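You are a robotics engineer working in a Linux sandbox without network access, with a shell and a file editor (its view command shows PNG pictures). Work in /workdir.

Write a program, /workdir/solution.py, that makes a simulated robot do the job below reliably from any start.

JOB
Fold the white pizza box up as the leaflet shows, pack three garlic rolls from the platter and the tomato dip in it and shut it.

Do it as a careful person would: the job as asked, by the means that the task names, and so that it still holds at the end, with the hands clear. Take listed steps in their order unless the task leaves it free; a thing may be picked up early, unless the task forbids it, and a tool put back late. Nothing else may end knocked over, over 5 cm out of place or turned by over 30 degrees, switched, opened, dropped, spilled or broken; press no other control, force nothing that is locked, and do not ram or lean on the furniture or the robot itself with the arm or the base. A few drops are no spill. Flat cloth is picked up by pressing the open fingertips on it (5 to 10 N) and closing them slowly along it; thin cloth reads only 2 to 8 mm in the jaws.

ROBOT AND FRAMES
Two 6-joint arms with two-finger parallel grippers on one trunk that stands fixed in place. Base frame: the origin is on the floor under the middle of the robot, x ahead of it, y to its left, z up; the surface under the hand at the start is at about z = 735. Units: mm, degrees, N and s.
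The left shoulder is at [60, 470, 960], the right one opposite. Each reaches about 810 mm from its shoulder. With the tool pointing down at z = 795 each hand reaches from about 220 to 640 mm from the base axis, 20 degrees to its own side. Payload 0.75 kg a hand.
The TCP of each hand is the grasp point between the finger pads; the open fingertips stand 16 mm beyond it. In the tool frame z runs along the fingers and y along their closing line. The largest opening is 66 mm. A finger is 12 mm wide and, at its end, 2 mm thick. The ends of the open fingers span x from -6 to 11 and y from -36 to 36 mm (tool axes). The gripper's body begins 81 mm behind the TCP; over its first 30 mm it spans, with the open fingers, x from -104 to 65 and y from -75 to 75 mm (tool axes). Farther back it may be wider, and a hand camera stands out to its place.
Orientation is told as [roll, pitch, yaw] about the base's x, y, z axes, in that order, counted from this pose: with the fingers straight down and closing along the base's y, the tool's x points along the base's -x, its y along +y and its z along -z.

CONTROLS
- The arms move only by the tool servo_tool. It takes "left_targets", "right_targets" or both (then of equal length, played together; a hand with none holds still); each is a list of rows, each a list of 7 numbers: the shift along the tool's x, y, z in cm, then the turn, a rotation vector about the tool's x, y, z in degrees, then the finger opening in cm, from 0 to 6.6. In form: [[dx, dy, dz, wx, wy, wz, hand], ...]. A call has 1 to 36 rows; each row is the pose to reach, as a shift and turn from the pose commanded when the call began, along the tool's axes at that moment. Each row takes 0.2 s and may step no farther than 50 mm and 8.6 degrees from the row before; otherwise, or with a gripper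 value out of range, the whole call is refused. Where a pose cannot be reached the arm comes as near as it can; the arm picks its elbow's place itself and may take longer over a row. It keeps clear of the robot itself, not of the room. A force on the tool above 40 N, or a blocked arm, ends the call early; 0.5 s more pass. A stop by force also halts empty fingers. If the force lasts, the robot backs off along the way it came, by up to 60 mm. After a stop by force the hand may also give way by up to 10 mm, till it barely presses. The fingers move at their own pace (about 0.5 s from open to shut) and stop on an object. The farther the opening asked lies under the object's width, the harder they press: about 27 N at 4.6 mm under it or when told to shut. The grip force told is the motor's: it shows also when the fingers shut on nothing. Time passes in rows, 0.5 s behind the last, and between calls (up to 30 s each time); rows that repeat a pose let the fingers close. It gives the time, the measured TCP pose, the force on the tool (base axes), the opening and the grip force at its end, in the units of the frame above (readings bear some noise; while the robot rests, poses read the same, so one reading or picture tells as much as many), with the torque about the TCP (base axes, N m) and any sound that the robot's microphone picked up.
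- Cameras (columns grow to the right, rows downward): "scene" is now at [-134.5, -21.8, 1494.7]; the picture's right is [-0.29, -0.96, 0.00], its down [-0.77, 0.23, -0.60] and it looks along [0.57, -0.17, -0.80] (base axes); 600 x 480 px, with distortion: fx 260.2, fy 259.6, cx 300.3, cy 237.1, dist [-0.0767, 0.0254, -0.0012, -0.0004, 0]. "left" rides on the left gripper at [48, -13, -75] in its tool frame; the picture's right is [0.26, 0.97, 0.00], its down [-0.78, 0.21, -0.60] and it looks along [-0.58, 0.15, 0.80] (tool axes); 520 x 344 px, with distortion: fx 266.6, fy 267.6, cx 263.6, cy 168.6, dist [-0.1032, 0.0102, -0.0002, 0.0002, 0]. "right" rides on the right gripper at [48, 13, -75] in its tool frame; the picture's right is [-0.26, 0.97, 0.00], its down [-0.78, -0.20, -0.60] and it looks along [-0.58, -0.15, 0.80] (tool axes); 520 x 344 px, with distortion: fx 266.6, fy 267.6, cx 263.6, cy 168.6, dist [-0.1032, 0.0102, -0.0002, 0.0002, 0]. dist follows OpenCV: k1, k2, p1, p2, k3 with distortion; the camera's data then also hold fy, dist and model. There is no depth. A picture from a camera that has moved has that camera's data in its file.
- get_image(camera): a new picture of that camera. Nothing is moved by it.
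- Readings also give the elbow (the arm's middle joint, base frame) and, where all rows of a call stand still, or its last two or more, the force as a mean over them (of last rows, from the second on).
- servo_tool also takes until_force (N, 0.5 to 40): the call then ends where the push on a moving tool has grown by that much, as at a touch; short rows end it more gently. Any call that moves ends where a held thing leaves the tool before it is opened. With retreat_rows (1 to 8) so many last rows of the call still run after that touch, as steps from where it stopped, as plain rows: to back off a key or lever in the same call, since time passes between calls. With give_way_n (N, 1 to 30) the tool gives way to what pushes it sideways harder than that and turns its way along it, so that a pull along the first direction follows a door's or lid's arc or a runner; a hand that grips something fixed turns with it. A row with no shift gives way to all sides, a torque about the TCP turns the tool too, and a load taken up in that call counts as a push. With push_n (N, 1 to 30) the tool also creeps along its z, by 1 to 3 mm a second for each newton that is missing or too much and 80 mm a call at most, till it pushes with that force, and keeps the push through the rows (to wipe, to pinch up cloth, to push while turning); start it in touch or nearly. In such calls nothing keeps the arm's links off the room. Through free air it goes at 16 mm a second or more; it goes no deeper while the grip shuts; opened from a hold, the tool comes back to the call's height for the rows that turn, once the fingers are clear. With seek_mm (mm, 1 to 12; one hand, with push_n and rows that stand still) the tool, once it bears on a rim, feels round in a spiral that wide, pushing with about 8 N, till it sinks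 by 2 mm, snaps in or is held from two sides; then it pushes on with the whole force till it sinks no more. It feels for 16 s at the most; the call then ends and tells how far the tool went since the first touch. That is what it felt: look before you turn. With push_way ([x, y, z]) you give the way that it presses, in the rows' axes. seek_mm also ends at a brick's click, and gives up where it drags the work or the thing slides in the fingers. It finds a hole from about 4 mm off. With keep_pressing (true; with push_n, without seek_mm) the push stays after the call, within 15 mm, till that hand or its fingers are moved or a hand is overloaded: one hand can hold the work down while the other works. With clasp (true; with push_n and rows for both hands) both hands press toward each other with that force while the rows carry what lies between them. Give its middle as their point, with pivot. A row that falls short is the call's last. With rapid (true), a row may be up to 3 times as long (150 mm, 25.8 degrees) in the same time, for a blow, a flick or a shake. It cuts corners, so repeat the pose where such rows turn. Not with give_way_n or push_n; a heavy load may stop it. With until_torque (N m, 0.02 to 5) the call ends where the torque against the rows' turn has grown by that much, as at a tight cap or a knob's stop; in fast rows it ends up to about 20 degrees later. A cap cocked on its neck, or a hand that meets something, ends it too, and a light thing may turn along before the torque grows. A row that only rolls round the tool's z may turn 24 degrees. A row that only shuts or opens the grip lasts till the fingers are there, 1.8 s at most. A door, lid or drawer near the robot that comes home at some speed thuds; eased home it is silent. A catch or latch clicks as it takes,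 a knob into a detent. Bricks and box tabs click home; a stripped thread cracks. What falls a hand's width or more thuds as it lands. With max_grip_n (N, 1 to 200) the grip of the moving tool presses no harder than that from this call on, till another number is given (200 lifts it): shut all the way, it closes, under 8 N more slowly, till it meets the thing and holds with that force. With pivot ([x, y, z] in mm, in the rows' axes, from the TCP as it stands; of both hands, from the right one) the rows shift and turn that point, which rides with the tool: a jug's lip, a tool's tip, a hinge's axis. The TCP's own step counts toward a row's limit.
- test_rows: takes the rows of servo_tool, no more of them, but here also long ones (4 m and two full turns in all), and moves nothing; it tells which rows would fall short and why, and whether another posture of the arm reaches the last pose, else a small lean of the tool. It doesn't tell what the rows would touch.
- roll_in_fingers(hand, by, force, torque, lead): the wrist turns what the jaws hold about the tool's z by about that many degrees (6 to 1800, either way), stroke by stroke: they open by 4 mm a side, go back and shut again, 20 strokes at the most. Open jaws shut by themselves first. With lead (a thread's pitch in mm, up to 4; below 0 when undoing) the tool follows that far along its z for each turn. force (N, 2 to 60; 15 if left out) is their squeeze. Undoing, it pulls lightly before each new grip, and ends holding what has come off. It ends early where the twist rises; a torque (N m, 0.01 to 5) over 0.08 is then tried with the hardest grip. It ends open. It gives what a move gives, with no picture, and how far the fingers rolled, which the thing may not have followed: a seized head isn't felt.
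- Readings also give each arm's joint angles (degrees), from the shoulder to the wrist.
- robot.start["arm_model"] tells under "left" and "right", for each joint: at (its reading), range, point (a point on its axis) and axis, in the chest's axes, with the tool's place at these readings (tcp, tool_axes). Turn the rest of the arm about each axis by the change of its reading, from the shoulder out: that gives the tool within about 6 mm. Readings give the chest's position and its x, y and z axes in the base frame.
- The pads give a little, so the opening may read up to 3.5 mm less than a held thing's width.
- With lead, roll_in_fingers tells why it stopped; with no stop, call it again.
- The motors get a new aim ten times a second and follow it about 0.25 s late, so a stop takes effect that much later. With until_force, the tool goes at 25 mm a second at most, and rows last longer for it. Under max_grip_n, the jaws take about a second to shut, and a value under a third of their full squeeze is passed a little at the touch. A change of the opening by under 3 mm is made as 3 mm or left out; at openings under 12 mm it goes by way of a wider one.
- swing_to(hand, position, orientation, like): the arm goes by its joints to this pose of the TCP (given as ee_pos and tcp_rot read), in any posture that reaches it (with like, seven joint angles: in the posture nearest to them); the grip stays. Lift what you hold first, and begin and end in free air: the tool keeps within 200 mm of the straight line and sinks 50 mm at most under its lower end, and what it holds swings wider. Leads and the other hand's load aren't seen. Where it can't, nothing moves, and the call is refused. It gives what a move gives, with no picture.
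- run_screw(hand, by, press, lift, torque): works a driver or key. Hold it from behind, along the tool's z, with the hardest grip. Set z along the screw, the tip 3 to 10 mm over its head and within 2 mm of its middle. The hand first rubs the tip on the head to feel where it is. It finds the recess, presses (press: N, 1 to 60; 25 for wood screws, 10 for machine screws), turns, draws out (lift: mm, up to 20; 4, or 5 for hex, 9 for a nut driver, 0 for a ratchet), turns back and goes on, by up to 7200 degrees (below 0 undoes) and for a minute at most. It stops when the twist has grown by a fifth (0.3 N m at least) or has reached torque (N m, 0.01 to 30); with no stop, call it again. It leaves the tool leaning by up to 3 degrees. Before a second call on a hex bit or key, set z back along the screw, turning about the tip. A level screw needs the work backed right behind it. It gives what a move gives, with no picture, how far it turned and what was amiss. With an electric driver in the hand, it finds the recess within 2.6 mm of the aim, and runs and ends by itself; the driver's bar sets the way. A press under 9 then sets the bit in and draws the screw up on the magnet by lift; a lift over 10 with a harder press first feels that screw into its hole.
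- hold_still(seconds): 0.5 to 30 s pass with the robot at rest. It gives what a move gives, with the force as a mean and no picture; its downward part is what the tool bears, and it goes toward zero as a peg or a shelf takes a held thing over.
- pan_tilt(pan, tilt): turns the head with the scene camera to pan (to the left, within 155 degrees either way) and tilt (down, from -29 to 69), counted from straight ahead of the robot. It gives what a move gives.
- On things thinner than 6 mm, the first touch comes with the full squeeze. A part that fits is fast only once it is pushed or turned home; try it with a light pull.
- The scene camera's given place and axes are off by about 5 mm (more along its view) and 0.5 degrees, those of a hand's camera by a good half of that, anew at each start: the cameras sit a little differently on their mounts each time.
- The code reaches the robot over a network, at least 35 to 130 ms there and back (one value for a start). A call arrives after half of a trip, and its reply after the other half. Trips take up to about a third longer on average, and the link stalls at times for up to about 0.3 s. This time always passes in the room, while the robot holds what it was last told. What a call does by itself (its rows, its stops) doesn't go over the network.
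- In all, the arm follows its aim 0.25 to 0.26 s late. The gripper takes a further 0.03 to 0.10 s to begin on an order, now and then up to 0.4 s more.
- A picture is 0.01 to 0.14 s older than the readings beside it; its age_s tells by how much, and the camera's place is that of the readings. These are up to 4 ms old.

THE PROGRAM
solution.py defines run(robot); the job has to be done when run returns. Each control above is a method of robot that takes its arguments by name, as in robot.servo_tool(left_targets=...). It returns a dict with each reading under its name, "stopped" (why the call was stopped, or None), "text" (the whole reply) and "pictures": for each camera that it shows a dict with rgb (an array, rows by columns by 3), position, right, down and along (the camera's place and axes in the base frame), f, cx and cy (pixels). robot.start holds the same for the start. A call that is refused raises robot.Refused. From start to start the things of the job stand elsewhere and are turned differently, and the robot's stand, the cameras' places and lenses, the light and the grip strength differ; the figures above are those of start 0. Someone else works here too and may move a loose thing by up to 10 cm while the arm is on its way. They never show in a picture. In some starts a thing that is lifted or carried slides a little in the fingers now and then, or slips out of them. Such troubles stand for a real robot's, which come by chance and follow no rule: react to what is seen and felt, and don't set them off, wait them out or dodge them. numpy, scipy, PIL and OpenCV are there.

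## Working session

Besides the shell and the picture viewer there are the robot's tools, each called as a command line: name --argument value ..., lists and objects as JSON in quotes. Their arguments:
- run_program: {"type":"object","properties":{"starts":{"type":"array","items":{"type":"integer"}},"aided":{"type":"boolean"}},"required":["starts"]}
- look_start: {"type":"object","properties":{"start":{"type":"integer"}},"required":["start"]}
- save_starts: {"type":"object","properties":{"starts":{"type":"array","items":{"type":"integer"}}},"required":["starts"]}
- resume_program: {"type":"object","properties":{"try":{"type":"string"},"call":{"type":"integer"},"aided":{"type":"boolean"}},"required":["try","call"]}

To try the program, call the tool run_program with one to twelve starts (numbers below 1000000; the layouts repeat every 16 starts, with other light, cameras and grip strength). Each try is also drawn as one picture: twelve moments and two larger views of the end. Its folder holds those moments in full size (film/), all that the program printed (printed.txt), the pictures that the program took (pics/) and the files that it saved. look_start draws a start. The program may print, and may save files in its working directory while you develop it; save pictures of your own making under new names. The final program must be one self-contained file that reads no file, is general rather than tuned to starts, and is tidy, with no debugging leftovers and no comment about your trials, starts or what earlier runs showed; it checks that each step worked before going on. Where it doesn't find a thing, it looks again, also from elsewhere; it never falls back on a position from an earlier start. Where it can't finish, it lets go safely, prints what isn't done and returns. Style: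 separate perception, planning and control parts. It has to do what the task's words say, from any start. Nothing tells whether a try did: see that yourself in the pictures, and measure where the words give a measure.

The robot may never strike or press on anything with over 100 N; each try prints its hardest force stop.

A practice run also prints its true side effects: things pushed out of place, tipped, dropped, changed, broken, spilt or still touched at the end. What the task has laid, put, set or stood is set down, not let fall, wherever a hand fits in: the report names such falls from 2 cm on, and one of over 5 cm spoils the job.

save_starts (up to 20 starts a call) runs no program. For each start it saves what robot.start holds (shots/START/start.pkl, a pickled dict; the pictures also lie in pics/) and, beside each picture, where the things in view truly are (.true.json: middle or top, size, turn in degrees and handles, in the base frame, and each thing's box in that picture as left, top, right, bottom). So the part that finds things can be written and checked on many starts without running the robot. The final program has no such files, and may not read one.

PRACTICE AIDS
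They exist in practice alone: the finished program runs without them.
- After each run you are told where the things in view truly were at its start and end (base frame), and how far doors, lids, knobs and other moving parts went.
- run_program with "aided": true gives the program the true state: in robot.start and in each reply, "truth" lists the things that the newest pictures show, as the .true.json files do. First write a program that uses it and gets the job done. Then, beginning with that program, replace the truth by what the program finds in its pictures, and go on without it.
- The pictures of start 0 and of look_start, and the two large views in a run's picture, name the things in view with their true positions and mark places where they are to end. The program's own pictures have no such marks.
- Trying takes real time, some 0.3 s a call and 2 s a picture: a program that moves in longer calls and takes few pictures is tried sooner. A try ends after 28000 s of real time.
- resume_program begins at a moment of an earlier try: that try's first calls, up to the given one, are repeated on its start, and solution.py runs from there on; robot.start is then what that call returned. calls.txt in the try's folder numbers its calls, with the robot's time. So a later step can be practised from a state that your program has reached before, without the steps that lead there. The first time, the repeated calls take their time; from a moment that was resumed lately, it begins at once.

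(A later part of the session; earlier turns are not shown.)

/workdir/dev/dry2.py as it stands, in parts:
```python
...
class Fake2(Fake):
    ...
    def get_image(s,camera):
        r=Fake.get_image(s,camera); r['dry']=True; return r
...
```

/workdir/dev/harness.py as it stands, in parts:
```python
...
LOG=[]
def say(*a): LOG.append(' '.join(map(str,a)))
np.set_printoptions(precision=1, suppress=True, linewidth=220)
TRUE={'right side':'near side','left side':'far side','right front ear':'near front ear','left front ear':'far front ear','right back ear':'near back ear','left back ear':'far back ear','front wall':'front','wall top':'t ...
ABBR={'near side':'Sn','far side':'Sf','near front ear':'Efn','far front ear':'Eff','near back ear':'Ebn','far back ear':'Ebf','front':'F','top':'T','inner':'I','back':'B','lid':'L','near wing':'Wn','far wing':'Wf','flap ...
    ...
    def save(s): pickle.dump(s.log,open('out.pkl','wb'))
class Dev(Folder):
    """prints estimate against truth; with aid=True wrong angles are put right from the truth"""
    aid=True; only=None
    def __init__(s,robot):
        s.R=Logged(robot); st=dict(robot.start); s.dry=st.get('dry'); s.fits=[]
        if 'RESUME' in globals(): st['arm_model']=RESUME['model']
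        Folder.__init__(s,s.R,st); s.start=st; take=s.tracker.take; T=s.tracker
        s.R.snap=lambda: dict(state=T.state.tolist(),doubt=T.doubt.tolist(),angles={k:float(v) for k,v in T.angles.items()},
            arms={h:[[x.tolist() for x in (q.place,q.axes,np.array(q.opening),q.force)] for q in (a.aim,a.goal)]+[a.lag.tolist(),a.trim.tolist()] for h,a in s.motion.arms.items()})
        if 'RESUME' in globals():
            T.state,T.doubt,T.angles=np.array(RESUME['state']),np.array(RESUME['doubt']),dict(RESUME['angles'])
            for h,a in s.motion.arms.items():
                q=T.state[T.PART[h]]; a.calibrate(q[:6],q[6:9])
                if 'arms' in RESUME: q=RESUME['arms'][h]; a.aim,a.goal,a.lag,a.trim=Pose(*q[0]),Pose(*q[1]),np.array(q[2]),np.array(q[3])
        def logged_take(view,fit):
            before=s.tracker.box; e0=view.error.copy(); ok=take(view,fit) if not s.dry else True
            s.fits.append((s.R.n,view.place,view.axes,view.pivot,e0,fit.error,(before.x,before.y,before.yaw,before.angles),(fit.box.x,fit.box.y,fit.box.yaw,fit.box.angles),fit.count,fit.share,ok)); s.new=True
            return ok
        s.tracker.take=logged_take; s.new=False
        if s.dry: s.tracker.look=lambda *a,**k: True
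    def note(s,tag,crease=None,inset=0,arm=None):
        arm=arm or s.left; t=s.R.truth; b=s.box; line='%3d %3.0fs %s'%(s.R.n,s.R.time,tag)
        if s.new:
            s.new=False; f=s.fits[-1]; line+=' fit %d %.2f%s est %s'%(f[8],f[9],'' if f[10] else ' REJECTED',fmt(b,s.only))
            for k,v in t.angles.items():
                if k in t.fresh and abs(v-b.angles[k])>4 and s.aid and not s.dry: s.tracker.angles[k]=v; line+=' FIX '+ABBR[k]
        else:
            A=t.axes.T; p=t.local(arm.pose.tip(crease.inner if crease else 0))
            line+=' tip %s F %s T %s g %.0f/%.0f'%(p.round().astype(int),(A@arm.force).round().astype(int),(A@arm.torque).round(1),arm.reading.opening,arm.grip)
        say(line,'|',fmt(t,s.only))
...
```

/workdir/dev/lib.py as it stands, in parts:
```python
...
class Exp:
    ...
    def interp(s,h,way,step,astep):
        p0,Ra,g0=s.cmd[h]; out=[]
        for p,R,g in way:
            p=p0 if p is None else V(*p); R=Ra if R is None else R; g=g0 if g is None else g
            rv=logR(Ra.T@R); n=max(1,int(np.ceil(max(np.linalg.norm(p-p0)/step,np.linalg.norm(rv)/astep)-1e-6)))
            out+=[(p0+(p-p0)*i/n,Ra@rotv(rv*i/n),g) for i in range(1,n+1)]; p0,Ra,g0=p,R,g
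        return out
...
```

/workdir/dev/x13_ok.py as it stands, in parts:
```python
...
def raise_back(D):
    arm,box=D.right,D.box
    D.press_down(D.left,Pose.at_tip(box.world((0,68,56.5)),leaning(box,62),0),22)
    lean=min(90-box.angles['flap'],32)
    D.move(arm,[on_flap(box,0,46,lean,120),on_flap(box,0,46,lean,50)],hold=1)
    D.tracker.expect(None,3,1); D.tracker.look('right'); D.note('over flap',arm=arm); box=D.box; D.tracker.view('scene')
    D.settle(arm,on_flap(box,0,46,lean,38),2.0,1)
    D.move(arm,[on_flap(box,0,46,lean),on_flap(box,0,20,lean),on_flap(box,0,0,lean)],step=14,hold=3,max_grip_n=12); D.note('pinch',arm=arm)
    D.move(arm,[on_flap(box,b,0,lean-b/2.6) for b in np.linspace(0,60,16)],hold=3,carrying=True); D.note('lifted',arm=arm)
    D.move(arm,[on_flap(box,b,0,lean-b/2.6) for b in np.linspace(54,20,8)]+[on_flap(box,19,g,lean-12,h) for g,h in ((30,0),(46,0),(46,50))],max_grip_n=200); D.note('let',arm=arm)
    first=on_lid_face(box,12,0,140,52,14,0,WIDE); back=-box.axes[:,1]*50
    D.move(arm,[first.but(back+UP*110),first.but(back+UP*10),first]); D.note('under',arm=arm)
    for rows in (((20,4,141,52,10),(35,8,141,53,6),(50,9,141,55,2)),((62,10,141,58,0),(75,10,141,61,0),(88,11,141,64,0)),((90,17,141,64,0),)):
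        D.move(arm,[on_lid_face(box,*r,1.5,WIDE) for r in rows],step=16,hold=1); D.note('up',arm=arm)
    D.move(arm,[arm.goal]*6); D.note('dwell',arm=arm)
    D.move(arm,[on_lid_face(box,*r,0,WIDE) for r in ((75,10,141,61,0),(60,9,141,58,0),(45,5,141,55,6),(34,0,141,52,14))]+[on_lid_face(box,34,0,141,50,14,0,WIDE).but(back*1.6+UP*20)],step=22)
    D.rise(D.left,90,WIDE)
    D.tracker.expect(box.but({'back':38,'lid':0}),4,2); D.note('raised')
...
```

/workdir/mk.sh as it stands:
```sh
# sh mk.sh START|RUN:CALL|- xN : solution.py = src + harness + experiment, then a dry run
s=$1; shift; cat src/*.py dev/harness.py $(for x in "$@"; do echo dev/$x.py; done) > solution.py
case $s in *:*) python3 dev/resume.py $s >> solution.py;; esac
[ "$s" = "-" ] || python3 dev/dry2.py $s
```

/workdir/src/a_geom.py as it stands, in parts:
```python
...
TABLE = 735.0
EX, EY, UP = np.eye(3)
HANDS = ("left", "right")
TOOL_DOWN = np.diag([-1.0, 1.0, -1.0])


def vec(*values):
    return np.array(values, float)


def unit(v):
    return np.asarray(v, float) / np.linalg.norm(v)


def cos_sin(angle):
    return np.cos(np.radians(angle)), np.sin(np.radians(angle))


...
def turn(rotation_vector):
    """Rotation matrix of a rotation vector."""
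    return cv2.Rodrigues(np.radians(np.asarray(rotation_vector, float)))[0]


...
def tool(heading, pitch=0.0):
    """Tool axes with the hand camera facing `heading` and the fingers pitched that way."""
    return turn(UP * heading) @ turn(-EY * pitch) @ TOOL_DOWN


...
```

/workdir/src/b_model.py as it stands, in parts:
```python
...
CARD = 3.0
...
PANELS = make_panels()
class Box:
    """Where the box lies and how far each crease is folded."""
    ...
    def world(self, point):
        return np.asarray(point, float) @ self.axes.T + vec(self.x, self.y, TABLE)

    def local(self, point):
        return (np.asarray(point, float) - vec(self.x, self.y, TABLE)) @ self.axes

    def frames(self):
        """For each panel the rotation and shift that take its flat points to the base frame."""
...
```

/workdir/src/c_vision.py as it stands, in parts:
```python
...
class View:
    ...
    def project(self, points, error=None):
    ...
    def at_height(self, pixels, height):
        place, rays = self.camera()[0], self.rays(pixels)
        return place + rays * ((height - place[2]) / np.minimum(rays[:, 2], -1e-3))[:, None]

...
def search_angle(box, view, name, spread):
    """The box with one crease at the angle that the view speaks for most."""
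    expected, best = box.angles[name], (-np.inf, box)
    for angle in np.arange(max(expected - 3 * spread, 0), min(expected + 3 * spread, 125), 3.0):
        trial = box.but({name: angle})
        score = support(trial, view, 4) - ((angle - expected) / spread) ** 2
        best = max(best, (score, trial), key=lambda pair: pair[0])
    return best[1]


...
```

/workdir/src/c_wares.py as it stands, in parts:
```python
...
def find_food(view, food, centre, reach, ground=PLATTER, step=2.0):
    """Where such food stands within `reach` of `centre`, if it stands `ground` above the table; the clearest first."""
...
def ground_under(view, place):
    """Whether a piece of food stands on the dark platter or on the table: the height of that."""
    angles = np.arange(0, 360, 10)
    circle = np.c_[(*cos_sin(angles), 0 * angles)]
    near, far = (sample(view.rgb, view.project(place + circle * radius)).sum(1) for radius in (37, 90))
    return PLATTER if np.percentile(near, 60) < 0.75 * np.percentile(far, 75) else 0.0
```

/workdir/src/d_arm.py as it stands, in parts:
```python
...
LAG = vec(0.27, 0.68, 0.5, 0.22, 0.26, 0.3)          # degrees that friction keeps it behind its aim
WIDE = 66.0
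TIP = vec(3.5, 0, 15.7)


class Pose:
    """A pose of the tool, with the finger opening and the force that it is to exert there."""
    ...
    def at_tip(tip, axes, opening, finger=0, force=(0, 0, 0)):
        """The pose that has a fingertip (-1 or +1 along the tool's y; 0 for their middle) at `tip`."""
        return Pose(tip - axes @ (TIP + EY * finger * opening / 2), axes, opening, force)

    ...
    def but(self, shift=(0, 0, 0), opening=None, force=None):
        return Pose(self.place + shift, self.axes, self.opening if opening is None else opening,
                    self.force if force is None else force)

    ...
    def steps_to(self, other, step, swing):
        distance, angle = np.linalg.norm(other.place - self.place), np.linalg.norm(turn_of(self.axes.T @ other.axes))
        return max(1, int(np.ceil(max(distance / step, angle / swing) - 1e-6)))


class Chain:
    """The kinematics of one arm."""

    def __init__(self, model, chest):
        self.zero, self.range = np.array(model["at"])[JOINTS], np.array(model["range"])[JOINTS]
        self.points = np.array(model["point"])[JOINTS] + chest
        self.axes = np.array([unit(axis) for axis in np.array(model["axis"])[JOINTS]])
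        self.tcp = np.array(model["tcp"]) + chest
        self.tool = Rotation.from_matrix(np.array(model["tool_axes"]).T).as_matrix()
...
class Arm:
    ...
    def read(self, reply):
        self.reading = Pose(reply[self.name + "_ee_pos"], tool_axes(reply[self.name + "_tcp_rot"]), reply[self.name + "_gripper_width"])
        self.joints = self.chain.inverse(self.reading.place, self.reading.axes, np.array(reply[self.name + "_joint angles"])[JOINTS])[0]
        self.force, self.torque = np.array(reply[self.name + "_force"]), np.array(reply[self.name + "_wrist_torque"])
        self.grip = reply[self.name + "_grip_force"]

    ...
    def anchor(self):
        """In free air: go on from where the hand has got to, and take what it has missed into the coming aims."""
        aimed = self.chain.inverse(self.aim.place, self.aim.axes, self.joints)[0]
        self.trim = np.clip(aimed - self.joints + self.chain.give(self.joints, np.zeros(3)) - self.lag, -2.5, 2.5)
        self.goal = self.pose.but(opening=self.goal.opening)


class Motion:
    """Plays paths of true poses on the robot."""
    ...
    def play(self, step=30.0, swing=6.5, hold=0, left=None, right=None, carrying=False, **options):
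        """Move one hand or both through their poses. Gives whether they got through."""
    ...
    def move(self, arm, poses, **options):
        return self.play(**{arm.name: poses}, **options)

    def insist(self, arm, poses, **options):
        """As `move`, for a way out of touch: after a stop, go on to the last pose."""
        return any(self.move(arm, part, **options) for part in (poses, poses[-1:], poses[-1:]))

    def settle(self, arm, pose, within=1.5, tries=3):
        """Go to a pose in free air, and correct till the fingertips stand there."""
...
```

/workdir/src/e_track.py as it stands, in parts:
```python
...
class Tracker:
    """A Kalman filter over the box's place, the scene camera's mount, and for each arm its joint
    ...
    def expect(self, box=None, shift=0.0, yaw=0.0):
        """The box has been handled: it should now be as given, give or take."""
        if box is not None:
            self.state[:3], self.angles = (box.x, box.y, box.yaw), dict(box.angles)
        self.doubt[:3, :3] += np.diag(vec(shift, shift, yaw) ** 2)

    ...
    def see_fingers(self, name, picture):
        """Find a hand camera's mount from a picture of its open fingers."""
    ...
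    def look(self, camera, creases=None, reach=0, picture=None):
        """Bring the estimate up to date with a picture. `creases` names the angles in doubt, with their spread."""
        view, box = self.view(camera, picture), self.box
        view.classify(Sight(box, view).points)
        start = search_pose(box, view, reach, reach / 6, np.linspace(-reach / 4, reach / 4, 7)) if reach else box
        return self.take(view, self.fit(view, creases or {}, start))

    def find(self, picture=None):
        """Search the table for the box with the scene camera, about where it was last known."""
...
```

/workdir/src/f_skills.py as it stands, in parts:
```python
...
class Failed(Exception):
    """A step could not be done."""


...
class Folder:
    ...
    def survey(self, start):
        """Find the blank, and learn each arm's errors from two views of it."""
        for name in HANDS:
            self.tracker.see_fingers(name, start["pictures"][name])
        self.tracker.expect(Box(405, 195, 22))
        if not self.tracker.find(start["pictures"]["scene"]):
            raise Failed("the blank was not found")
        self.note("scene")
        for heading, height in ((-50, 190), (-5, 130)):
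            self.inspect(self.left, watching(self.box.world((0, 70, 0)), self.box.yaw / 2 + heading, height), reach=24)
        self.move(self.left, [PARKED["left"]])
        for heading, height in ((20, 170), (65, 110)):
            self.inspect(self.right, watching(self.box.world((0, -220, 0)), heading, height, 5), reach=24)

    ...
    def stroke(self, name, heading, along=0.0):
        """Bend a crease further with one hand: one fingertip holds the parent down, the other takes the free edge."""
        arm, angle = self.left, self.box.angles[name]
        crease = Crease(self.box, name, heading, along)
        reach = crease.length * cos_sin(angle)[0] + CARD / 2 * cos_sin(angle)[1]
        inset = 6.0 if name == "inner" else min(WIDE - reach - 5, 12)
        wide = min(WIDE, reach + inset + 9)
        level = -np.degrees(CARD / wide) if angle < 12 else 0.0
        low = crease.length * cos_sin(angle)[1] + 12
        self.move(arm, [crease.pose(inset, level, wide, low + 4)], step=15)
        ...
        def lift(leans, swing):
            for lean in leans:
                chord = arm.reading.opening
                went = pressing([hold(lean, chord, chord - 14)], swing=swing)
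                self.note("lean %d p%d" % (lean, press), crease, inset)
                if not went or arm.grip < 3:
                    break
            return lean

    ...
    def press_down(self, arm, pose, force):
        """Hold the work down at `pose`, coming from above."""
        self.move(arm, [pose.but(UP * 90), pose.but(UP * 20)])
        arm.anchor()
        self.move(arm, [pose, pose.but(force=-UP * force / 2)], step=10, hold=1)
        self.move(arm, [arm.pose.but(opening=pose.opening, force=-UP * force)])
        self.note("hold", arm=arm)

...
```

```bash
cd /workdir && mkdir -p old && cp -r src old/src_041 && python3 - <<'E'
s=open('src/d_arm.py').read()
a=s.index('WIDE = 66.0'); b=s.index('class Chain:')
pose=s[a:b]
open('src/a_geom.py','a').write('\n\n'+pose.rstrip()+'\n')
open('src/g_arm.py','w').write(s[:a].rstrip()+'\n\n\n'+s[b:])
g=open('src/a_geom.py').read()
g=g.replace('WIDE = 66.0\nTIP = vec(3.5, 0, 15.7)\n\n\n','').replace('TOOL_DOWN = np.diag([-1.0, 1.0, -1.0])\n','TOOL_DOWN = np.diag([-1.0, 1.0, -1.0])\nWIDE = 66.0\nTIP = np.array([3.5, 0, 15.7])\n')
g=g.replace('with the hand camera facing `heading` and the fingers pitched that way','with the hand camera looking toward `heading` and the fingers pitched that way')
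open('src/a_geom.py','w').write(g)
v=open('src/c_vision.py').read()
v=v.replace("np.arange(max(expected - 3 * spread, 0), min(expected + 3 * spread, 125), 3.0)","np.arange(max(expected - 3 * spread, -60 if name.endswith(\" ear\") else 0), min(expected + 3 * spread, 115), 3.0)")
open('src/c_vision.py','w').write(v)
E
rm src/d_arm.py src/f_skills.py
cat > src/f_plan.py <<'E'


# ----------------------------------------------------------------------------------------------
# Planning: where the box is worked on, and the hands' poses about it
# ----------------------------------------------------------------------------------------------

SHOULDER = {"left": vec(60, 470, 960), "right": vec(60, -470, 960)}
PARKED = {"left": Pose.at_tip(vec(320, 380, TABLE + 200), tool(-25), WIDE),
          "right": Pose.at_tip(vec(320, -300, TABLE + 220), tool(30), WIDE)}

# For each stage, the place and yaw of the box at which the arms reach all that they must.
TRAY_BENCH = (400.0, 180.0, 7.0)
LID_BENCH = (393.0, 315.0, 0.0)
SHUT_BENCH = (385.0, 200.0, 0.0)
PACK_BENCH = (420.0, -20.0, -90.0)

# Places for the food on the floor of the box, with the heading at which the fingers fit in beside it.
SLOTS = ((31, -28, 165), (-31, 28, 152), (-31, -28, 225), (31, 28, 225))
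GRASP_HEIGHT = 6.0


def set_after(angle):
    """The angle that a crease keeps after it has been bent this far."""
    return max(0.0, 0.63 * (angle - 18))


def is_at(box, bench, within=12.0):
    return np.hypot(box.x - bench[0], box.y - bench[1]) < within and abs(box.yaw - bench[2]) < within / 3


def between(start, goal, count):
    """Places of the box on its way to `goal`."""
    return [Box(*(vec(start.x, start.y, start.yaw) * (1 - t) + vec(goal.x, goal.y, goal.yaw) * t), start.angles)
            for t in np.linspace(0, 1, count + 1)[1:]]


def watching(point, heading, height=150.0, pitch=-15.0):
    """A pose from which the hand camera has `point` in the middle of its picture."""
    axes = tool(heading, pitch)
    along = axes @ vec(-0.62, 0, 0.79)
    camera = point + along * (height + 90) / along[2]
    return Pose(camera - axes @ vec(48, 0, -75), axes, WIDE)


def leaning(box, angle):
    """Tool axes that close along the box's Y, with the hand's top leaning toward its front by `angle`."""
    return turn(-box.axes[:, 0] * angle) @ tool(box.yaw)


def panel_point(box, name, x, y, face=0.0):
    """Where a point of the flat blank has got to; `face` is +1 on the inner side of the card, -1 on the outer."""
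    rotation, shift = box.frames()[name]
    return rotation @ vec(x, y, CARD / 2 * (1 + face)) + shift


def inward(box, name):
    """The direction in which a panel folds."""
    return box.frames()[name][0][:, 2]


def spanning(box, rear, front, force=(0, 0, 0)):
    """The left hand with one fingertip at each of two points that lie one behind the other."""
    across = box.local(front) - box.local(rear)
    lean = np.degrees(np.arctan2(-across[2], across[1]))
    return Pose.at_tip(rear, leaning(box, lean), min(np.linalg.norm(across), WIDE), -1, force)


def on_floor(box, height=0.0):
    """The left hand with its fingertips on the floor of the flat blank."""
    return Pose.at_tip(box.world((0, 30, CARD + height)), tool(box.yaw / 2 - 40, 8), 40)


def on_lid(box, height=0.0, y=-215.0):
    """The right hand with its fingertips on the flat lid."""
    return Pose.at_tip(box.world((0, y, CARD + 3 + height)), tool(62 + box.yaw / 3, 36), 40)


def from_behind(box, y):
    """The shut right hand on the middle line of the blank, leaning back out of the left hand's way."""
    return Pose.at_tip(box.world((0, y, CARD + 1)), turn(-box.axes[:, 1] * 5) @ leaning(box, -36), 0)


def on_front_wall(box):
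    """The shut left hand on top of the front wall, leaning out of the lid's way."""
    return Pose.at_tip(box.world((0, 68, 56.5)), leaning(box, 62), 0)


def astride_side(box, opening, height=0.0):
    """The left hand with the near side wall between its fingers."""
    return Pose.at_tip(box.world((-81.5, 10, 24 + height)), tool(box.yaw + 90), opening)


class Crease:
    """A crease whose parent lies flat on the table, and the poses of the left hand as it works on it. The inner
    fingertip stands on the parent, `inset` short of the crease; the hand leans inward about it."""

    def __init__(self, box, name):
        panel = PANELS[name]
        self.length = 52.0 if name == "inner" else panel.length
        self.out, self.axis = box.axes @ panel.out, box.axes @ panel.axis
        self.point = box.world(panel.hinge + UP * CARD / 2 - EY * (7 if "wing" in name else 0))
        self.upright = tool(box.yaw - (90 if panel.out[0] else 0))
        self.inner = -int(np.sign(self.upright[:, 1] @ self.out))

    def pose(self, inset, lean, opening, height=0.0, force=(0, 0, 0)):
        return Pose.at_tip(self.point - self.out * inset + UP * height, turn(self.axis * lean) @ self.upright, opening, self.inner, force)

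    def stand_at(self, tip, inset):
        """Go on from where the inner fingertip has come down."""
        self.point = tip + self.out * inset


def outside_of(box, name, angle, force=0.0, gap=0.0):
    """The left hand with its outer finger against the outside of a side wall or a wing."""
    panel = PANELS[name]
    side, y = np.sign(panel.hinge[0]), 30.0 if "side" in name else -205.0
    lean = turn(box.axes[:, 1] * side * np.interp(angle, (40, 75, 115), (21, 15, 0)))
    out, bent, edge = box.axes[:, 0] * side, box.but({name: angle}), panel.hinge[0] + side * panel.length
    if angle < 75:
        tip, way = panel_point(bent, name, edge, y, -1) - 9 * lean @ UP, unit(inward(bent, name) - out)
    else:
        tip, way = panel_point(bent, name, edge - side * 9, y, -1), inward(bent, name)
    return Pose.at_tip(tip + out * gap, lean @ tool(box.yaw - 90, 15), np.interp(angle, (100, 140), (WIDE, 30)), side, way * force)


def astride_ear(box, name, angle, opening, height=0.0, stand=85.0, lead=0.0):
    """The left hand with an ear between its fingers. It holds the side at the angle `stand`, and leans within
    the ear's plane as far as its reach asks for."""
    panel = PANELS[name]
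    side, end = np.sign(panel.hinge[:2])
    point = panel_point(box.but({name: angle, panel.parent: stand}), name, side * 113, end * 125)
    homeward = (SHOULDER["left"] - point) * (1, 1, 0)
    up = UP + unit(homeward) * np.clip((np.linalg.norm(homeward) - 500) / 216, 0, 0.45)
    y = inward(box.but({name: angle + lead, panel.parent: 85.0}), name) * -end
    z = -unit(up - y * (up @ y))
    return Pose.at_tip(point - z * height, np.c_[np.cross(y, z), y, z], opening)


def scoop_path(box):
    """One finger of the open left hand slides under the inner wall, raises the front wall with it, and breaks
    the crease along its top. Gives the poses in, up and over, and back."""
    def under(front, top, bend, along, lean, push):
        bent = box.but({"front": front, "top": top, "inner": box.angles["inner"] + bend})
        return Pose.at_tip(panel_point(bent, "inner", 0, 141 + along, -1), leaning(box, lean), WIDE, 1, inward(bent, "inner") * push)

    entry = [Pose.at_tip(box.world((0, y, 4.5)), leaning(box, 52), WIDE, 1) for y in (206, 184)]
    up = [under(*row, 3) for row in ((3, 4, 8, 38, 52), (14, 8, 12, 34, 52), (28, 8, 12, 28, 52), (44, 8, 10, 24, 52),
                                     (60, 7, 9, 23, 48), (76, 7, 9, 23, 44), (90, 7, 9, 23, 40))]
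    over = [under(90, *row, 6) for row in ((22, 18, 23, 38), (42, 18, 24, 36), (62, 16, 26, 34), (82, 16, 28, 32), (88, 22, 30, 30))]
    back = [over[2], over[0], up[-2], up[-3].but(box.axes[:, 1] * 25 + UP * 25)]
    return entry, up + over, [pose.but(force=(0, 0, 0)) for pose in back]


def roll_path(box):
    """The rear finger of the left hand carries the inner wall over and down into the tray; from where the front
    wall stands, the other finger backs it."""
    def bent(front, hem):
        top = min(hem - box.angles["inner"] - 6, 94)
        return box.but({"front": front, "top": top, "inner": hem - top})

    def carrying(state, along, gap=0.0):
        way = inward(state, "inner")
        return Pose.at_tip(panel_point(state, "inner", 0, 141 + along, -1) - way * gap, leaning(box, 38), 58, -1, way * (0 if gap else 3))

    hem = box.angles["top"] + box.angles["inner"]
    path = [carrying(box, 38, gap) for gap in (18, 3)]
    path += [carrying(bent(front, max(least, hem + 10)), 39) for front, least in ((58, 76), (68, 84)) if front > box.angles["front"]]
    for front, least, backing, along in ((80, 92, 40, 40), (87, 100, 38, 41), (90, 110, 34, 42), (90, 120, 28, 43),
                                         (90, 131, 21, 44), (90, 142, 15, 45), (90, 150, 10, 47), (90, 156, 7, 49)):
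        if least > hem + 15 or least > 150:
            state = bent(front, least)
            path.append(spanning(box, panel_point(state, "inner", 0, 141 + along, -1),
                                 panel_point(state, "front", 0, 81.3 + backing, -1), -UP * 2))
    return path


def astride_front(box, thickness, opening, x=0.0, height=0.0):
    """The left hand with the foot of the double front wall between its fingers."""
    return Pose.at_tip(box.world((x, 82.8 - thickness / 2, 9 + height)), leaning(box, 0), opening)


def astride_flap(box, raised, opening, height=0.0):
    """The right hand with the flap between its fingers, as it lifts the lid by that angle."""
    axes = leaning(box, raised / 2.6 - min(90 - box.angles["flap"], 32))
    crease = panel_point(box.but({"back": raised * 0.82, "lid": raised * 0.2}), "flap", 0, -287.8)
    return Pose.at_tip(crease - axes[:, 2] * (15 + height), axes, opening)


def behind_lid(box, back, lid, along, lean, gap=0.0, force=0.0, opening=0.0):
    """The right hand with its lower fingertip on the outside of the lid, `along` from the lid's crease."""
    bent = box.but({"back": back, "lid": lid})
    way = inward(bent, "lid")
    return Pose.at_tip(panel_point(bent, "lid", 0, -134.5 - along, -1) - way * gap, leaning(box, -lean), opening, -1, way * force)


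def lowering_path(box):
    """The right hand pushes the lid from where it stands up and over, till the wings have entered the tray."""
    start = box.angles["back"] + box.angles["lid"]

    def pushing(raised, gap, force):
        lid = max(np.interp(raised, (37, 98, 114, 144), (0, 12, 24, 54)), box.angles["lid"] if start > 60 else 0, raised - 90)
        along = np.interp(raised, (37, 98, 144, 152), (128, 100, 74, 58))
        return behind_lid(box, raised - lid, lid, along, np.interp(raised, (47, 98, 152), (55, 58, 55)), gap, force)

    first = pushing(min(start, 144), 22, 0)
    stages = np.arange(144, start + 4, -12)[::-1]
    return ([first.but(UP * 40 - box.axes[:, 1] * 60), first],
            [pushing(raised, max(0, 16 - 0.8 * (raised - start)), 2) for raised in stages] + [pushing(144, 0, 2)], pushing(152, 0, 3))


def behind_back_wall(box):
    """The shut right hand as a stop behind the back wall."""
    return Pose.at_tip(box.world((0, -83.5, 42)), leaning(box, -55), 0)


def astride_flap_crease(box, ajar, flap, gap=0.0, push=0.0):
    """The left hand with one fingertip on the lid, which stands `ajar`, and the other on the flap."""
    bent = box.but({"back": 89, "lid": 91 - ajar, "flap": flap})
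    way = inward(bent, "flap")
    return spanning(box, panel_point(bent, "lid", 0, -250, -1), panel_point(bent, "flap", 0, -319.8, -1) - way * gap, way * push - UP * 1.5)


def on_shut_lid(box, height=0.0, force=0.0):
    """The left hand with one fingertip on the lid and one over the front wall, which stops it where the lid lies flush."""
    return Pose.at_tip(box.world((0, 54, 56 + height)), leaning(box, 0), 51, 0, -UP * force)


def pitch_for(place):
    """How far the right hand must be pitched to reach a place on the table."""
    distance = np.linalg.norm((place - SHOULDER["right"])[:2])
    return float(np.interp(distance, (250, 330, 600, 690, 740), (-4, 10, 12, 34, 48)))


def over_food(place, height, opening):
    """The right hand over a piece of food that stands at `place`."""
    way = place - SHOULDER["right"]
    heading = np.degrees(np.arctan2(way[1], way[0]))
    return Pose.at_tip(place + UP * (GRASP_HEIGHT + height), tool(heading, pitch_for(place)), opening)


def over_slot(box, slot, pitch, height, opening):
    """The right hand with a piece of food over its place in the box."""
    x, y, heading = slot
    return Pose.at_tip(box.world((x, y, CARD + GRASP_HEIGHT + height)), tool(box.yaw + heading, pitch), opening)


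def free_slot(packed):
    """The first slot that is clear of the food in the box, or else the one with most room."""
    def room(slot):
        return min([42.0] + [np.hypot(slot[0] - place[0], slot[1] - place[1]) for place in packed])
    return max(SLOTS, key=room)
E
cat > src/h_job.py <<'E'


# ----------------------------------------------------------------------------------------------
# Control: the hands' skills
# ----------------------------------------------------------------------------------------------

class Failed(Exception):
    """A step could not be done."""


class Hands:
    """What all steps share: moving, holding down, looking, and bringing the box to a bench."""

    def __init__(self, robot, start):
        self.motion = Motion(robot, start)
        self.left, self.right = (self.motion.arms[name] for name in HANDS)
        self.tracker = Tracker(robot, self.motion.arms)
        self.play, self.move, self.insist, self.settle = self.motion.play, self.motion.move, self.motion.insist, self.motion.settle

    @property
    def box(self):
        return self.tracker.box

    def note(self, *words, **more):
        pass

    def rise(self, arm, height, opening=None):
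        pose = arm.goal
        eased = [pose.but(force=pose.force / 2), pose.but(force=(0, 0, 0))] * bool(pose.force.any())
        self.insist(arm, [*eased, pose.but(UP * 8, force=(0, 0, 0)), pose.but(UP * height, opening, (0, 0, 0))], step=25)
        self.tracker.expect(None, 4 * len(eased), len(eased))

    def park(self, arm):
        self.insist(arm, [PARKED[arm.name]])

    def press_down(self, arm, pose, force):
        """Hold the work down at `pose`, coming from above."""
        self.move(arm, [pose.but(UP * 90), pose.but(UP * 20)], max_grip_n=200)
        arm.anchor()
        self.move(arm, [pose, pose.but(force=-UP * force / 2)], step=10, hold=1)
        self.move(arm, [arm.pose.but(opening=pose.opening, force=-UP * force)])
        self.tracker.expect(None, 3, 1)
        self.note("hold", arm=arm)

    def inspect(self, arm, pose, creases=None, reach=0):
        self.insist(arm, [pose], hold=1, swing=8)
        seen = self.tracker.look(arm.name, creases, reach)
        self.note("inspect")
        return seen

    def locate(self, y=20.0, creases=None, heading=0.0, pitch=-15.0):
        """Look down on the box with the left hand's camera; failing that from elsewhere, and after a search of the table."""
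        for attempt, (turned, height) in enumerate(((0, 150), (-30, 190), (0, 170), (-45, 210))):
            box = self.box
            if attempt == 2:
                self.park(self.left)
                self.tracker.find()
                self.note("find")
                box = self.box
            if self.inspect(self.left, watching(box.world((0, y, 0)), box.yaw + heading + turned, height, pitch), creases, 24 + 12 * attempt):
                return
            self.tracker.expect(None, 10, 3)
        raise Failed("the box is not seen where and as it should be")

    def survey(self, start):
        """Find the blank, and learn each arm's errors from two views of it."""
        for name in HANDS:
            self.tracker.see_fingers(name, start["pictures"][name])
        self.tracker.expect(Box(*TRAY_BENCH[:2], 22))
        if not self.tracker.find(start["pictures"]["scene"]):
            self.play(**{name: [PARKED[name]] for name in HANDS})
            if not self.tracker.find():
                raise Failed("the blank was not found")
        self.note("scene")
        for heading, height in ((-50, 190), (-5, 130)):
            if not self.inspect(self.left, watching(self.box.world((0, 70, 0)), self.box.yaw / 2 + heading, height), reach=24):
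                self.tracker.expect(None, 10, 3)
                self.locate(70, heading=heading - self.box.yaw / 2)
        self.park(self.left)
        for heading, height in ((20, 170), (65, 110)):
            pose = watching(self.box.world((0, -220, 0)), heading, height, 5)
            if not self.inspect(self.right, pose, reach=24) and self.tracker.find():
                self.inspect(self.right, pose, reach=24)

    def slide(self, bench):
        """Slide the flat blank over the table, one hand pressed on its floor and one on its lid."""
        def poses(at, height=0.0, press=0.0, pull=0.0):
            hands = {}
            for name, on in (("left", on_floor), ("right", on_lid)):
                way = on(goal).place - on(box).place
                hands[name] = on(at, height).but(force=pull * way / max(np.linalg.norm(way), 10) - UP * press)
            return hands

        def together(*stages, **options):
            return self.play(**{name: [stage[name] for stage in stages] for name in HANDS}, **options)

        for _ in range(5):
            box, goal = self.box, Box(*bench)
            if is_at(box, bench):
                break
            together(poses(box, 100), poses(box, 20))
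            self.left.anchor()
            self.right.anchor()
            together(poses(box), poses(box, 0, 16), step=10, hold=1)
            count = max(a.steps_to(b, 7, 2.5) for a, b in zip(poses(box).values(), poses(goal).values()))
            together(*(poses(at, 0, 16, 5) for at in [box, *between(box, goal, count)]), hold=1)
            self.note("dragged")
            self.note("dragged", arm=self.right)
            self.play(**{arm.name: [arm.goal.but(UP * height, force=(0, 0, 0)) for height in (0, 100)] for arm in (self.left, self.right)})
            self.tracker.expect(goal, 15, 6)
            self.park(self.right)
            self.locate(40, heading=-40)
        self.park(self.right)
        if not is_at(self.box, bench, 30):
            raise Failed("the blank could not be slid within reach")

    def carry(self, bench):
        """Take the tray by its near side wall and draw it to a bench."""
        arm = self.left
        for _ in range(4):
            self.locate(-20, pitch=-10)
            box = self.box
            if is_at(box, bench, 16):
                return
            goal = Box(*bench, box.angles)
            self.move(arm, [astride_side(box, 46, 110), astride_side(box, 46, 50)], swing=8)
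            self.settle(arm, astride_side(box, 46, 42), 2.0, 1)
            self.move(arm, [astride_side(box, opening) for opening in (46, 20, 0)], step=14, hold=3, max_grip_n=200)
            self.note("pinch")
            way = [box, *between(box, goal, astride_side(box, 0).steps_to(astride_side(goal, 0), 16, 4))]
            if not self.move(arm, [astride_side(at, 0, 6) for at in way] + [astride_side(goal, 0, -2)], hold=1, carrying=True):
                goal = min(way, key=lambda at: np.linalg.norm(astride_side(at, 0).place - arm.pose.place))
            self.note("carried")
            self.insist(arm, [astride_side(goal, *row) for row in ((20, 0), (46, 0), (46, 50), (WIDE, 110))], step=20)
            self.tracker.expect(goal, 8, 3)
        raise Failed("the box could not be brought within reach")

    def let_go(self):
        for arm in (self.left, self.right):
            self.move(arm, [arm.goal.but(opening=WIDE, force=(0, 0, 0))], hold=2)
            self.rise(arm, max(TABLE + 200 - arm.goal.tip()[2], 10))


class Folder(Hands):
    """The folds. A crease springs back by a good third, so each is bent well past where it is to stay."""

    def stroke(self, name):
        """Bend a crease further with one hand: one fingertip holds the parent down, the other takes the free edge."""
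        arm, angle = self.left, self.box.angles[name]
        crease = Crease(self.box, name)
        reach = crease.length * cos_sin(angle)[0] + CARD / 2 * cos_sin(angle)[1]
        inset = 6.0 if name == "inner" else min(WIDE - reach - 5, 12)
        wide = min(WIDE, reach + inset + 9)
        level = -np.degrees(CARD / wide) if angle < 12 else 0.0
        low = crease.length * cos_sin(angle)[1] + 12
        self.move(arm, [crease.pose(inset, level, wide, low + 4)], step=15)
        self.settle(arm, crease.pose(inset, level, wide, low), 2.0, 1)
        arm.anchor()
        press = 23.0
        self.move(arm, [crease.pose(inset, level, wide, height, -UP * force)
                        for height, force in ((16, 0), (6, 0), (0, 0), (0, 7), (0, press))], step=8, hold=1)
        self.note("down", crease, inset)
        crease.stand_at(arm.pose.tip(crease.inner), inset)

        def hold(lean, opening, squeeze=0.0, pull=2.0, share=1.0):
            force = -UP * press * share - crease.out * pull
            return crease.pose(inset, lean, opening, 0, force).but(opening=max(opening - squeeze, 0))

        def pressing(poses, **options):
            nonlocal press
            went = self.move(arm, poses, **options)
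            press = float(np.clip(press + 0.7 * (28 - np.linalg.norm(arm.force)), 14, 32)) if went else 20.0
            return went

        def lift(leans, swing):
            for lean in leans:
                went = pressing([hold(lean, arm.reading.opening, 14)], swing=swing)
                self.note("lean %d p%d" % (lean, press), crease, inset)
                if not went or arm.grip < 3:
                    break
            return lean

        pressing([hold(level, reach + inset, 14, 0)], hold=4, max_grip_n=9 if angle < 3 else 13)
        self.note("squeeze", crease, inset)
        if name == "inner":
            pressing([hold(level + 2, arm.reading.opening, 14)], swing=1, hold=1, max_grip_n=12)
            lean = lift(np.linspace(0, 36 - angle, 4)[1:], 1.8)
        elif angle < 3:
            pressing([hold(level + 2, arm.reading.opening, 14)], swing=1, hold=1, max_grip_n=15)
            lean = lift((12, 20, 28), 1.5)
        else:
            lean = lift((16,) if name == "flap" and angle > 24 else (18, 36, 54), 3)
        reached = angle + lean + 3
        if name == "flap" and angle > 24:
            pressing([hold(lean, opening) for opening in np.linspace(arm.reading.opening, inset + 3, 8)[1:]], hold=2, max_grip_n=200)
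            self.note("close", crease, inset)
            reached = 100
        easing = zip(np.linspace(arm.reading.opening, WIDE, 7), np.linspace(0.8, 0.4, 7))
        self.insist(arm, [hold(lean, opening, pull=0, share=share) for opening, share in easing], step=20)
        self.insist(arm, [hold(0, WIDE, pull=0, share=0.3), crease.pose(inset, 0, WIDE, 25), crease.pose(inset, 0, WIDE, 70)], step=20)
        self.tracker.expect(self.box.but({name: max(angle, set_after(reached))}), 8, 2)

    def ease_up(self, name, goal):
        """Work a flat panel up, stroke by stroke, till it stays at `goal` or more."""
        for _ in range(7):
            if self.box.angles[name] >= goal:
                self.rise(self.left, 40)
                return
            crease = Crease(self.box, name)
            if np.linalg.norm(self.left.goal.tip() - crease.pose(6, 0, WIDE, 70).tip()) > 25:
                self.move(self.left, [crease.pose(6, 0, WIDE, 110), crease.pose(6, 0, WIDE, 60)], hold=1, swing=8)
                self.tracker.look("left")
                self.note("hover " + name)
            self.stroke(name)
            seen = self.tracker.look("left", {name: 12}, 20)
            self.note("set")
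            if not seen:
                self.rise(self.left, 50)
                self.locate(0.7 * PANELS[name].hinge[1], {name: 15}, -50, -5)
        raise Failed(f"the {name} would not bend")

    def press_over(self, name):
        """Push a side wall or a wing that has been eased up right over, so that it springs back to upright."""
        arm, box = self.left, self.box
        start, strength = box.angles[name], 1.0 if "side" in name else 0.4
        first = outside_of(box, name, start, gap=9)
        self.move(arm, [first.but(UP * (TABLE + 100 - first.tip()[2])), first.but(UP * 25)], swing=8)
        self.settle(arm, first, 2.0, 1)
        self.move(arm, [outside_of(box, name, angle, 5) for angle in np.linspace(start, 140, 15)], step=8, swing=4)
        self.note("push")
        for angle, force in ((152, 15), (161, 21), (165, 24), (168, 26), (171, 28)):
            went = self.move(arm, [outside_of(box, name, angle, force * strength)], step=6, hold=1)
            self.note("press")
            if not went or np.linalg.norm(arm.force) > max(22 * strength, 12):
                break
        self.move(arm, [arm.goal] * 10)
        self.note("dwell")
        back = [outside_of(box, name, angle, force * strength) for angle, force in ((158, 15), (145, 6), (130, 3), (115, 2), (100, 1), (88, 0))]
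        clear = outside_of(box, name, 88, gap=6)
        self.insist(arm, [*back, clear, clear.but(UP * 70)], step=12)
        ears = {ear: -42 for ear, panel in PANELS.items() if panel.parent == name}
        self.tracker.expect(box.but({name: 92 if ears else 96, **ears}), 4, 1.5)

    def stand_up(self, names, eased, hold_at, view):
        """Fold two side walls or two wings upright."""
        for _ in range(3):
            for name in names:
                if self.box.angles[name] < eased - 6:
                    self.ease_up(name, eased)
            todo = [name for name in names[::-1] if self.box.angles[name] < 86]
            if not todo:
                return
            self.locate(hold_at / 2, None, *view)
            self.press_down(self.right, from_behind(self.box, hold_at), 25)
            self.tracker.look("left")
            for name in todo:
                self.press_over(name)
                ears = {ear: 10 for ear, panel in PANELS.items() if panel.parent == name}
                self.locate(hold_at / 2, {name: 25, **ears}, *view)
            self.rise(self.right, 110)
            self.park(self.right)
        if min(self.box.angles[name] for name in names) < 82:
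            raise Failed(f"the {names[0]} and the {names[1]} would not stay up")

    def fold_sides(self):
        self.stand_up(("near side", "far side"), 38, -50, (-50, -5))

    def fold_wings_and_flap(self):
        self.stand_up(("near wing", "far wing"), 27, -283, (-70, 10))
        self.ease_up("flap", 44)

    def turn_ear(self, name):
        """Take an ear between the fingers, turn it well past square, and on the way back set its side wall upright."""
        arm, box = self.left, self.box
        side, start = PANELS[name].parent, box.angles[name]
        stand = box.angles[side] - 4

        def at(*values, **more):
            return astride_ear(box, name, *values, **more)

        self.move(arm, [at(start, 46, 90, stand), at(start, 46, 45, stand)], swing=8)
        self.settle(arm, at(start, 46, 38, stand), 2.0, 1)
        self.move(arm, [at(start, 46, 0, stand), at(start, 25), at(start, 4)], step=12, hold=2, max_grip_n=200)
        self.note("fork")
        self.move(arm, [at(angle, 4, lead=angle / 20) for angle in np.linspace(start, 166, 29)[1:]], swing=8.2, hold=6)
        self.note("ear")
        self.move(arm, [at(angle, 4, lead=(angle - 90) / 9) for angle in np.linspace(159, 90, 11)]
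                  + [at(90, 0)] * 3 + [at(90, 0, stand=angle) for angle in (89, 93, 96, 96)], swing=8.2)
        self.note("square")
        self.insist(arm, [at(90, 26, stand=94)] * 2 + [at(88, 26, 50, 90), at(88, WIDE, 70)], swing=8.2)
        self.tracker.expect(box.but({name: 86, side: 89}), 4, 2)

    def fold_ears(self):
        """The inner wall is eased first: once the ears are in, the hand has no room to start it."""
        self.ease_up("inner", 7)
        self.press_down(self.right, on_lid(self.box, y=-270), 24)
        self.locate(pitch=-25)
        for name in ("far back ear", "near back ear", "near front ear", "far front ear"):
            for _ in range(3):
                self.turn_ear(name)
                self.locate(PANELS[name].hinge[1] / 2, {name: 45, PANELS[name].parent: 4}, pitch=-25)
                if self.box.angles[name] > 77:
                    break
            if self.box.angles[name] < 70:
                raise Failed(f"the {name} would not stay in")
        self.rise(self.right, 90)

    def scoop_front(self):
        arm = self.left
        entry, over, back = scoop_path(self.box)
        self.move(arm, [entry[0].but(UP * 70), entry[0].but(UP * 12)])
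        self.settle(arm, entry[0], 1.5, 2)
        for pose in entry[1:] + over:
            self.move(arm, [pose], step=6, swing=4)
            self.note("scoop")
        self.insist(arm, back, step=14)
        self.rise(arm, 50)
        self.tracker.expect(self.box.but({"front": 50, "top": 47, "inner": self.box.angles["inner"] + 4}), 2, 1)

    def roll_inner_wall(self):
        """Roll the inner wall over and pinch it home. Gives whether both of its tabs were heard to click."""
        arm, box, heard = self.left, self.box, self.motion.clicks
        path = roll_path(box)
        self.move(arm, [path[0].but(UP * 50), path[0].but(UP * 12)])
        self.settle(arm, path[0], 2.0, 2)
        for pose in path[1:]:
            self.move(arm, [pose], step=8, swing=4, max_grip_n=200)
            self.note("roll")
        for thickness, opening in ((26, 26), (21, 19), (16, 10), (11, 0), (10, 0)):
            self.move(arm, [astride_front(box, thickness, opening)], hold=3)
            self.note("shut")
        for lean in (6, 12, 18, 0):
            if self.motion.clicks < heard + 2:
                self.move(arm, [Pose.at_tip(astride_front(box, arm.reading.opening, 0, 0, lean / 4).tip(), leaning(box, lean), 0)], hold=2, swing=2)
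                self.note("rock")
        self.move(arm, [arm.goal.but(opening=30)], hold=2)
        self.rise(arm, 110, WIDE)
        return self.motion.clicks >= heard + 2

    def fold_front(self):
        creases = {"front": 18, "top": 15, "inner": 10}
        self.locate(110, {"inner": 6}, -20, -20)
        self.press_down(self.right, from_behind(self.box, -47), 26)
        self.tracker.look("left")
        for _ in range(4):
            if self.box.angles["top"] < 25:
                self.scoop_front()
                self.locate(100, creases, -20, -20)
            elif self.roll_inner_wall():
                self.tracker.expect(self.box.but({"front": 90, "top": 88, "inner": 92}), 3, 1)
                break
            else:
                self.tracker.expect(self.box.but({"front": 52, "top": 52, "inner": 42}), 3, 1)
                self.locate(100, creases, -20, -20)
        else:
            raise Failed("the tabs of the inner wall did not click in")
        self.rise(self.right, 110)
        self.park(self.right)
        self.tracker.expect(self.box.but({name: 90 for name in PANELS if "side" in name or "front ear" in name}))

    def raise_back(self):
        """Lift the lid by its flap, get under it, and push it up till the back wall stands; it sinks back part way."""
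        arm = self.right
        for _ in range(3):
            self.press_down(self.left, on_front_wall(self.box), 22)
            if self.box.angles["back"] < 11:
                self.lift_lid()
            box, away = self.box, -self.box.axes[:, 1]

            def under(back, lid, lean, gap, force=0.0):
                return behind_lid(box, back, lid, 141, lean, gap, force, WIDE)

            first = under(12, 0, 52, 14)
            self.move(arm, [first.but(away * 50 + UP * 110), first.but(away * 50 + UP * 10), first])
            self.note("under", arm=arm)
            self.move(arm, [under(*row, 1.5) for row in ((20, 4, 52, 10), (35, 8, 53, 6), (50, 9, 55, 2), (62, 10, 58, 0),
                                                        (75, 10, 61, 0), (88, 11, 64, 0), (90, 17, 64, 0))], step=14, hold=8)
            self.note("up", arm=arm)
            down = [under(*row) for row in ((75, 10, 61, 0), (60, 9, 58, 0), (45, 5, 55, 6), (34, 0, 52, 14))]
            self.insist(arm, [*down, down[-1].but(away * 80 + UP * 20)], step=22)
            self.rise(self.left, 90, WIDE)
            self.tracker.expect(box.but({"back": 37, "flap": box.angles["flap"] - 7}), 4, 2)
            self.park(arm)
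            self.locate(-90, {"back": 14, "flap": 8}, -40, -5)
            if self.box.angles["back"] > 24:
                return
        raise Failed("the back wall would not rise")

    def lift_lid(self):
        arm = self.right
        self.move(arm, [astride_flap(self.box, 0, 46, height) for height in (120, 50)], hold=1)
        self.tracker.look("right")
        self.note("over flap", arm=arm)
        box = self.box
        self.settle(arm, astride_flap(box, 0, 46, 38), 2.0, 1)
        self.move(arm, [astride_flap(box, 0, opening) for opening in (46, 20, 0)], step=14, hold=3, max_grip_n=12)
        self.note("pinch", arm=arm)
        if self.move(arm, [astride_flap(box, raised, 0) for raised in np.linspace(0, 60, 16)], hold=3, carrying=True):
            self.note("lifted", arm=arm)
            self.move(arm, [astride_flap(box, raised, 0) for raised in np.linspace(54, 19, 8)], carrying=True)
        held = arm.goal
        self.insist(arm, [held.but(opening=30), held.but(opening=46), held.but(-held.axes[:, 2] * 50, 46)], max_grip_n=200)
        self.note("let", arm=arm)

    def lower_lid(self):
        """Push the lid over till its wings are in, and leave it to the left hand."""
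        left, right, box = self.left, self.right, self.box
        ahead = box.axes[:, 1]
        self.press_down(left, on_front_wall(box), 22)
        approach, over, low = lowering_path(box)
        self.move(right, approach, max_grip_n=200)
        self.note("behind", arm=right)
        self.move(right, over, step=12, hold=1)
        self.note("over", arm=right)
        held = left.goal.but(force=(0, 0, 0))
        self.insist(left, [held.but(force=-UP * 8), held, held.but(ahead * 40 + UP * 12), held.but(ahead * 90 + UP * 60, WIDE)], step=20)
        self.move(right, [low], step=8, hold=1)
        self.note("low", arm=right)
        flap = box.angles["flap"]
        above = astride_flap_crease(box, 29, flap, gap=6)
        self.move(left, [above.but(UP * 70 + ahead * 30), above.but(UP * 30)])
        self.settle(left, above.but(UP * 20), 1.5, 1)
        self.move(left, [above, astride_flap_crease(box, 24, flap, gap=4)], step=8, hold=1)
        self.note("astride")

    def tuck_flap(self):
        """With the right hand as a stop behind the box, fold the flap in behind the front wall and press the lid flush."""
        left, right, box = self.left, self.right, self.box
        ahead, stop = box.axes[:, 1], behind_back_wall(box)
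        self.move(right, [right.goal.but(UP * 12 - ahead * 10, force=(0, 0, 0)), stop.but(UP * 35 - ahead * 20), stop.but(-ahead * 12)], step=14)
        self.settle(right, stop, 1.0, 1)
        self.note("stop", arm=right)
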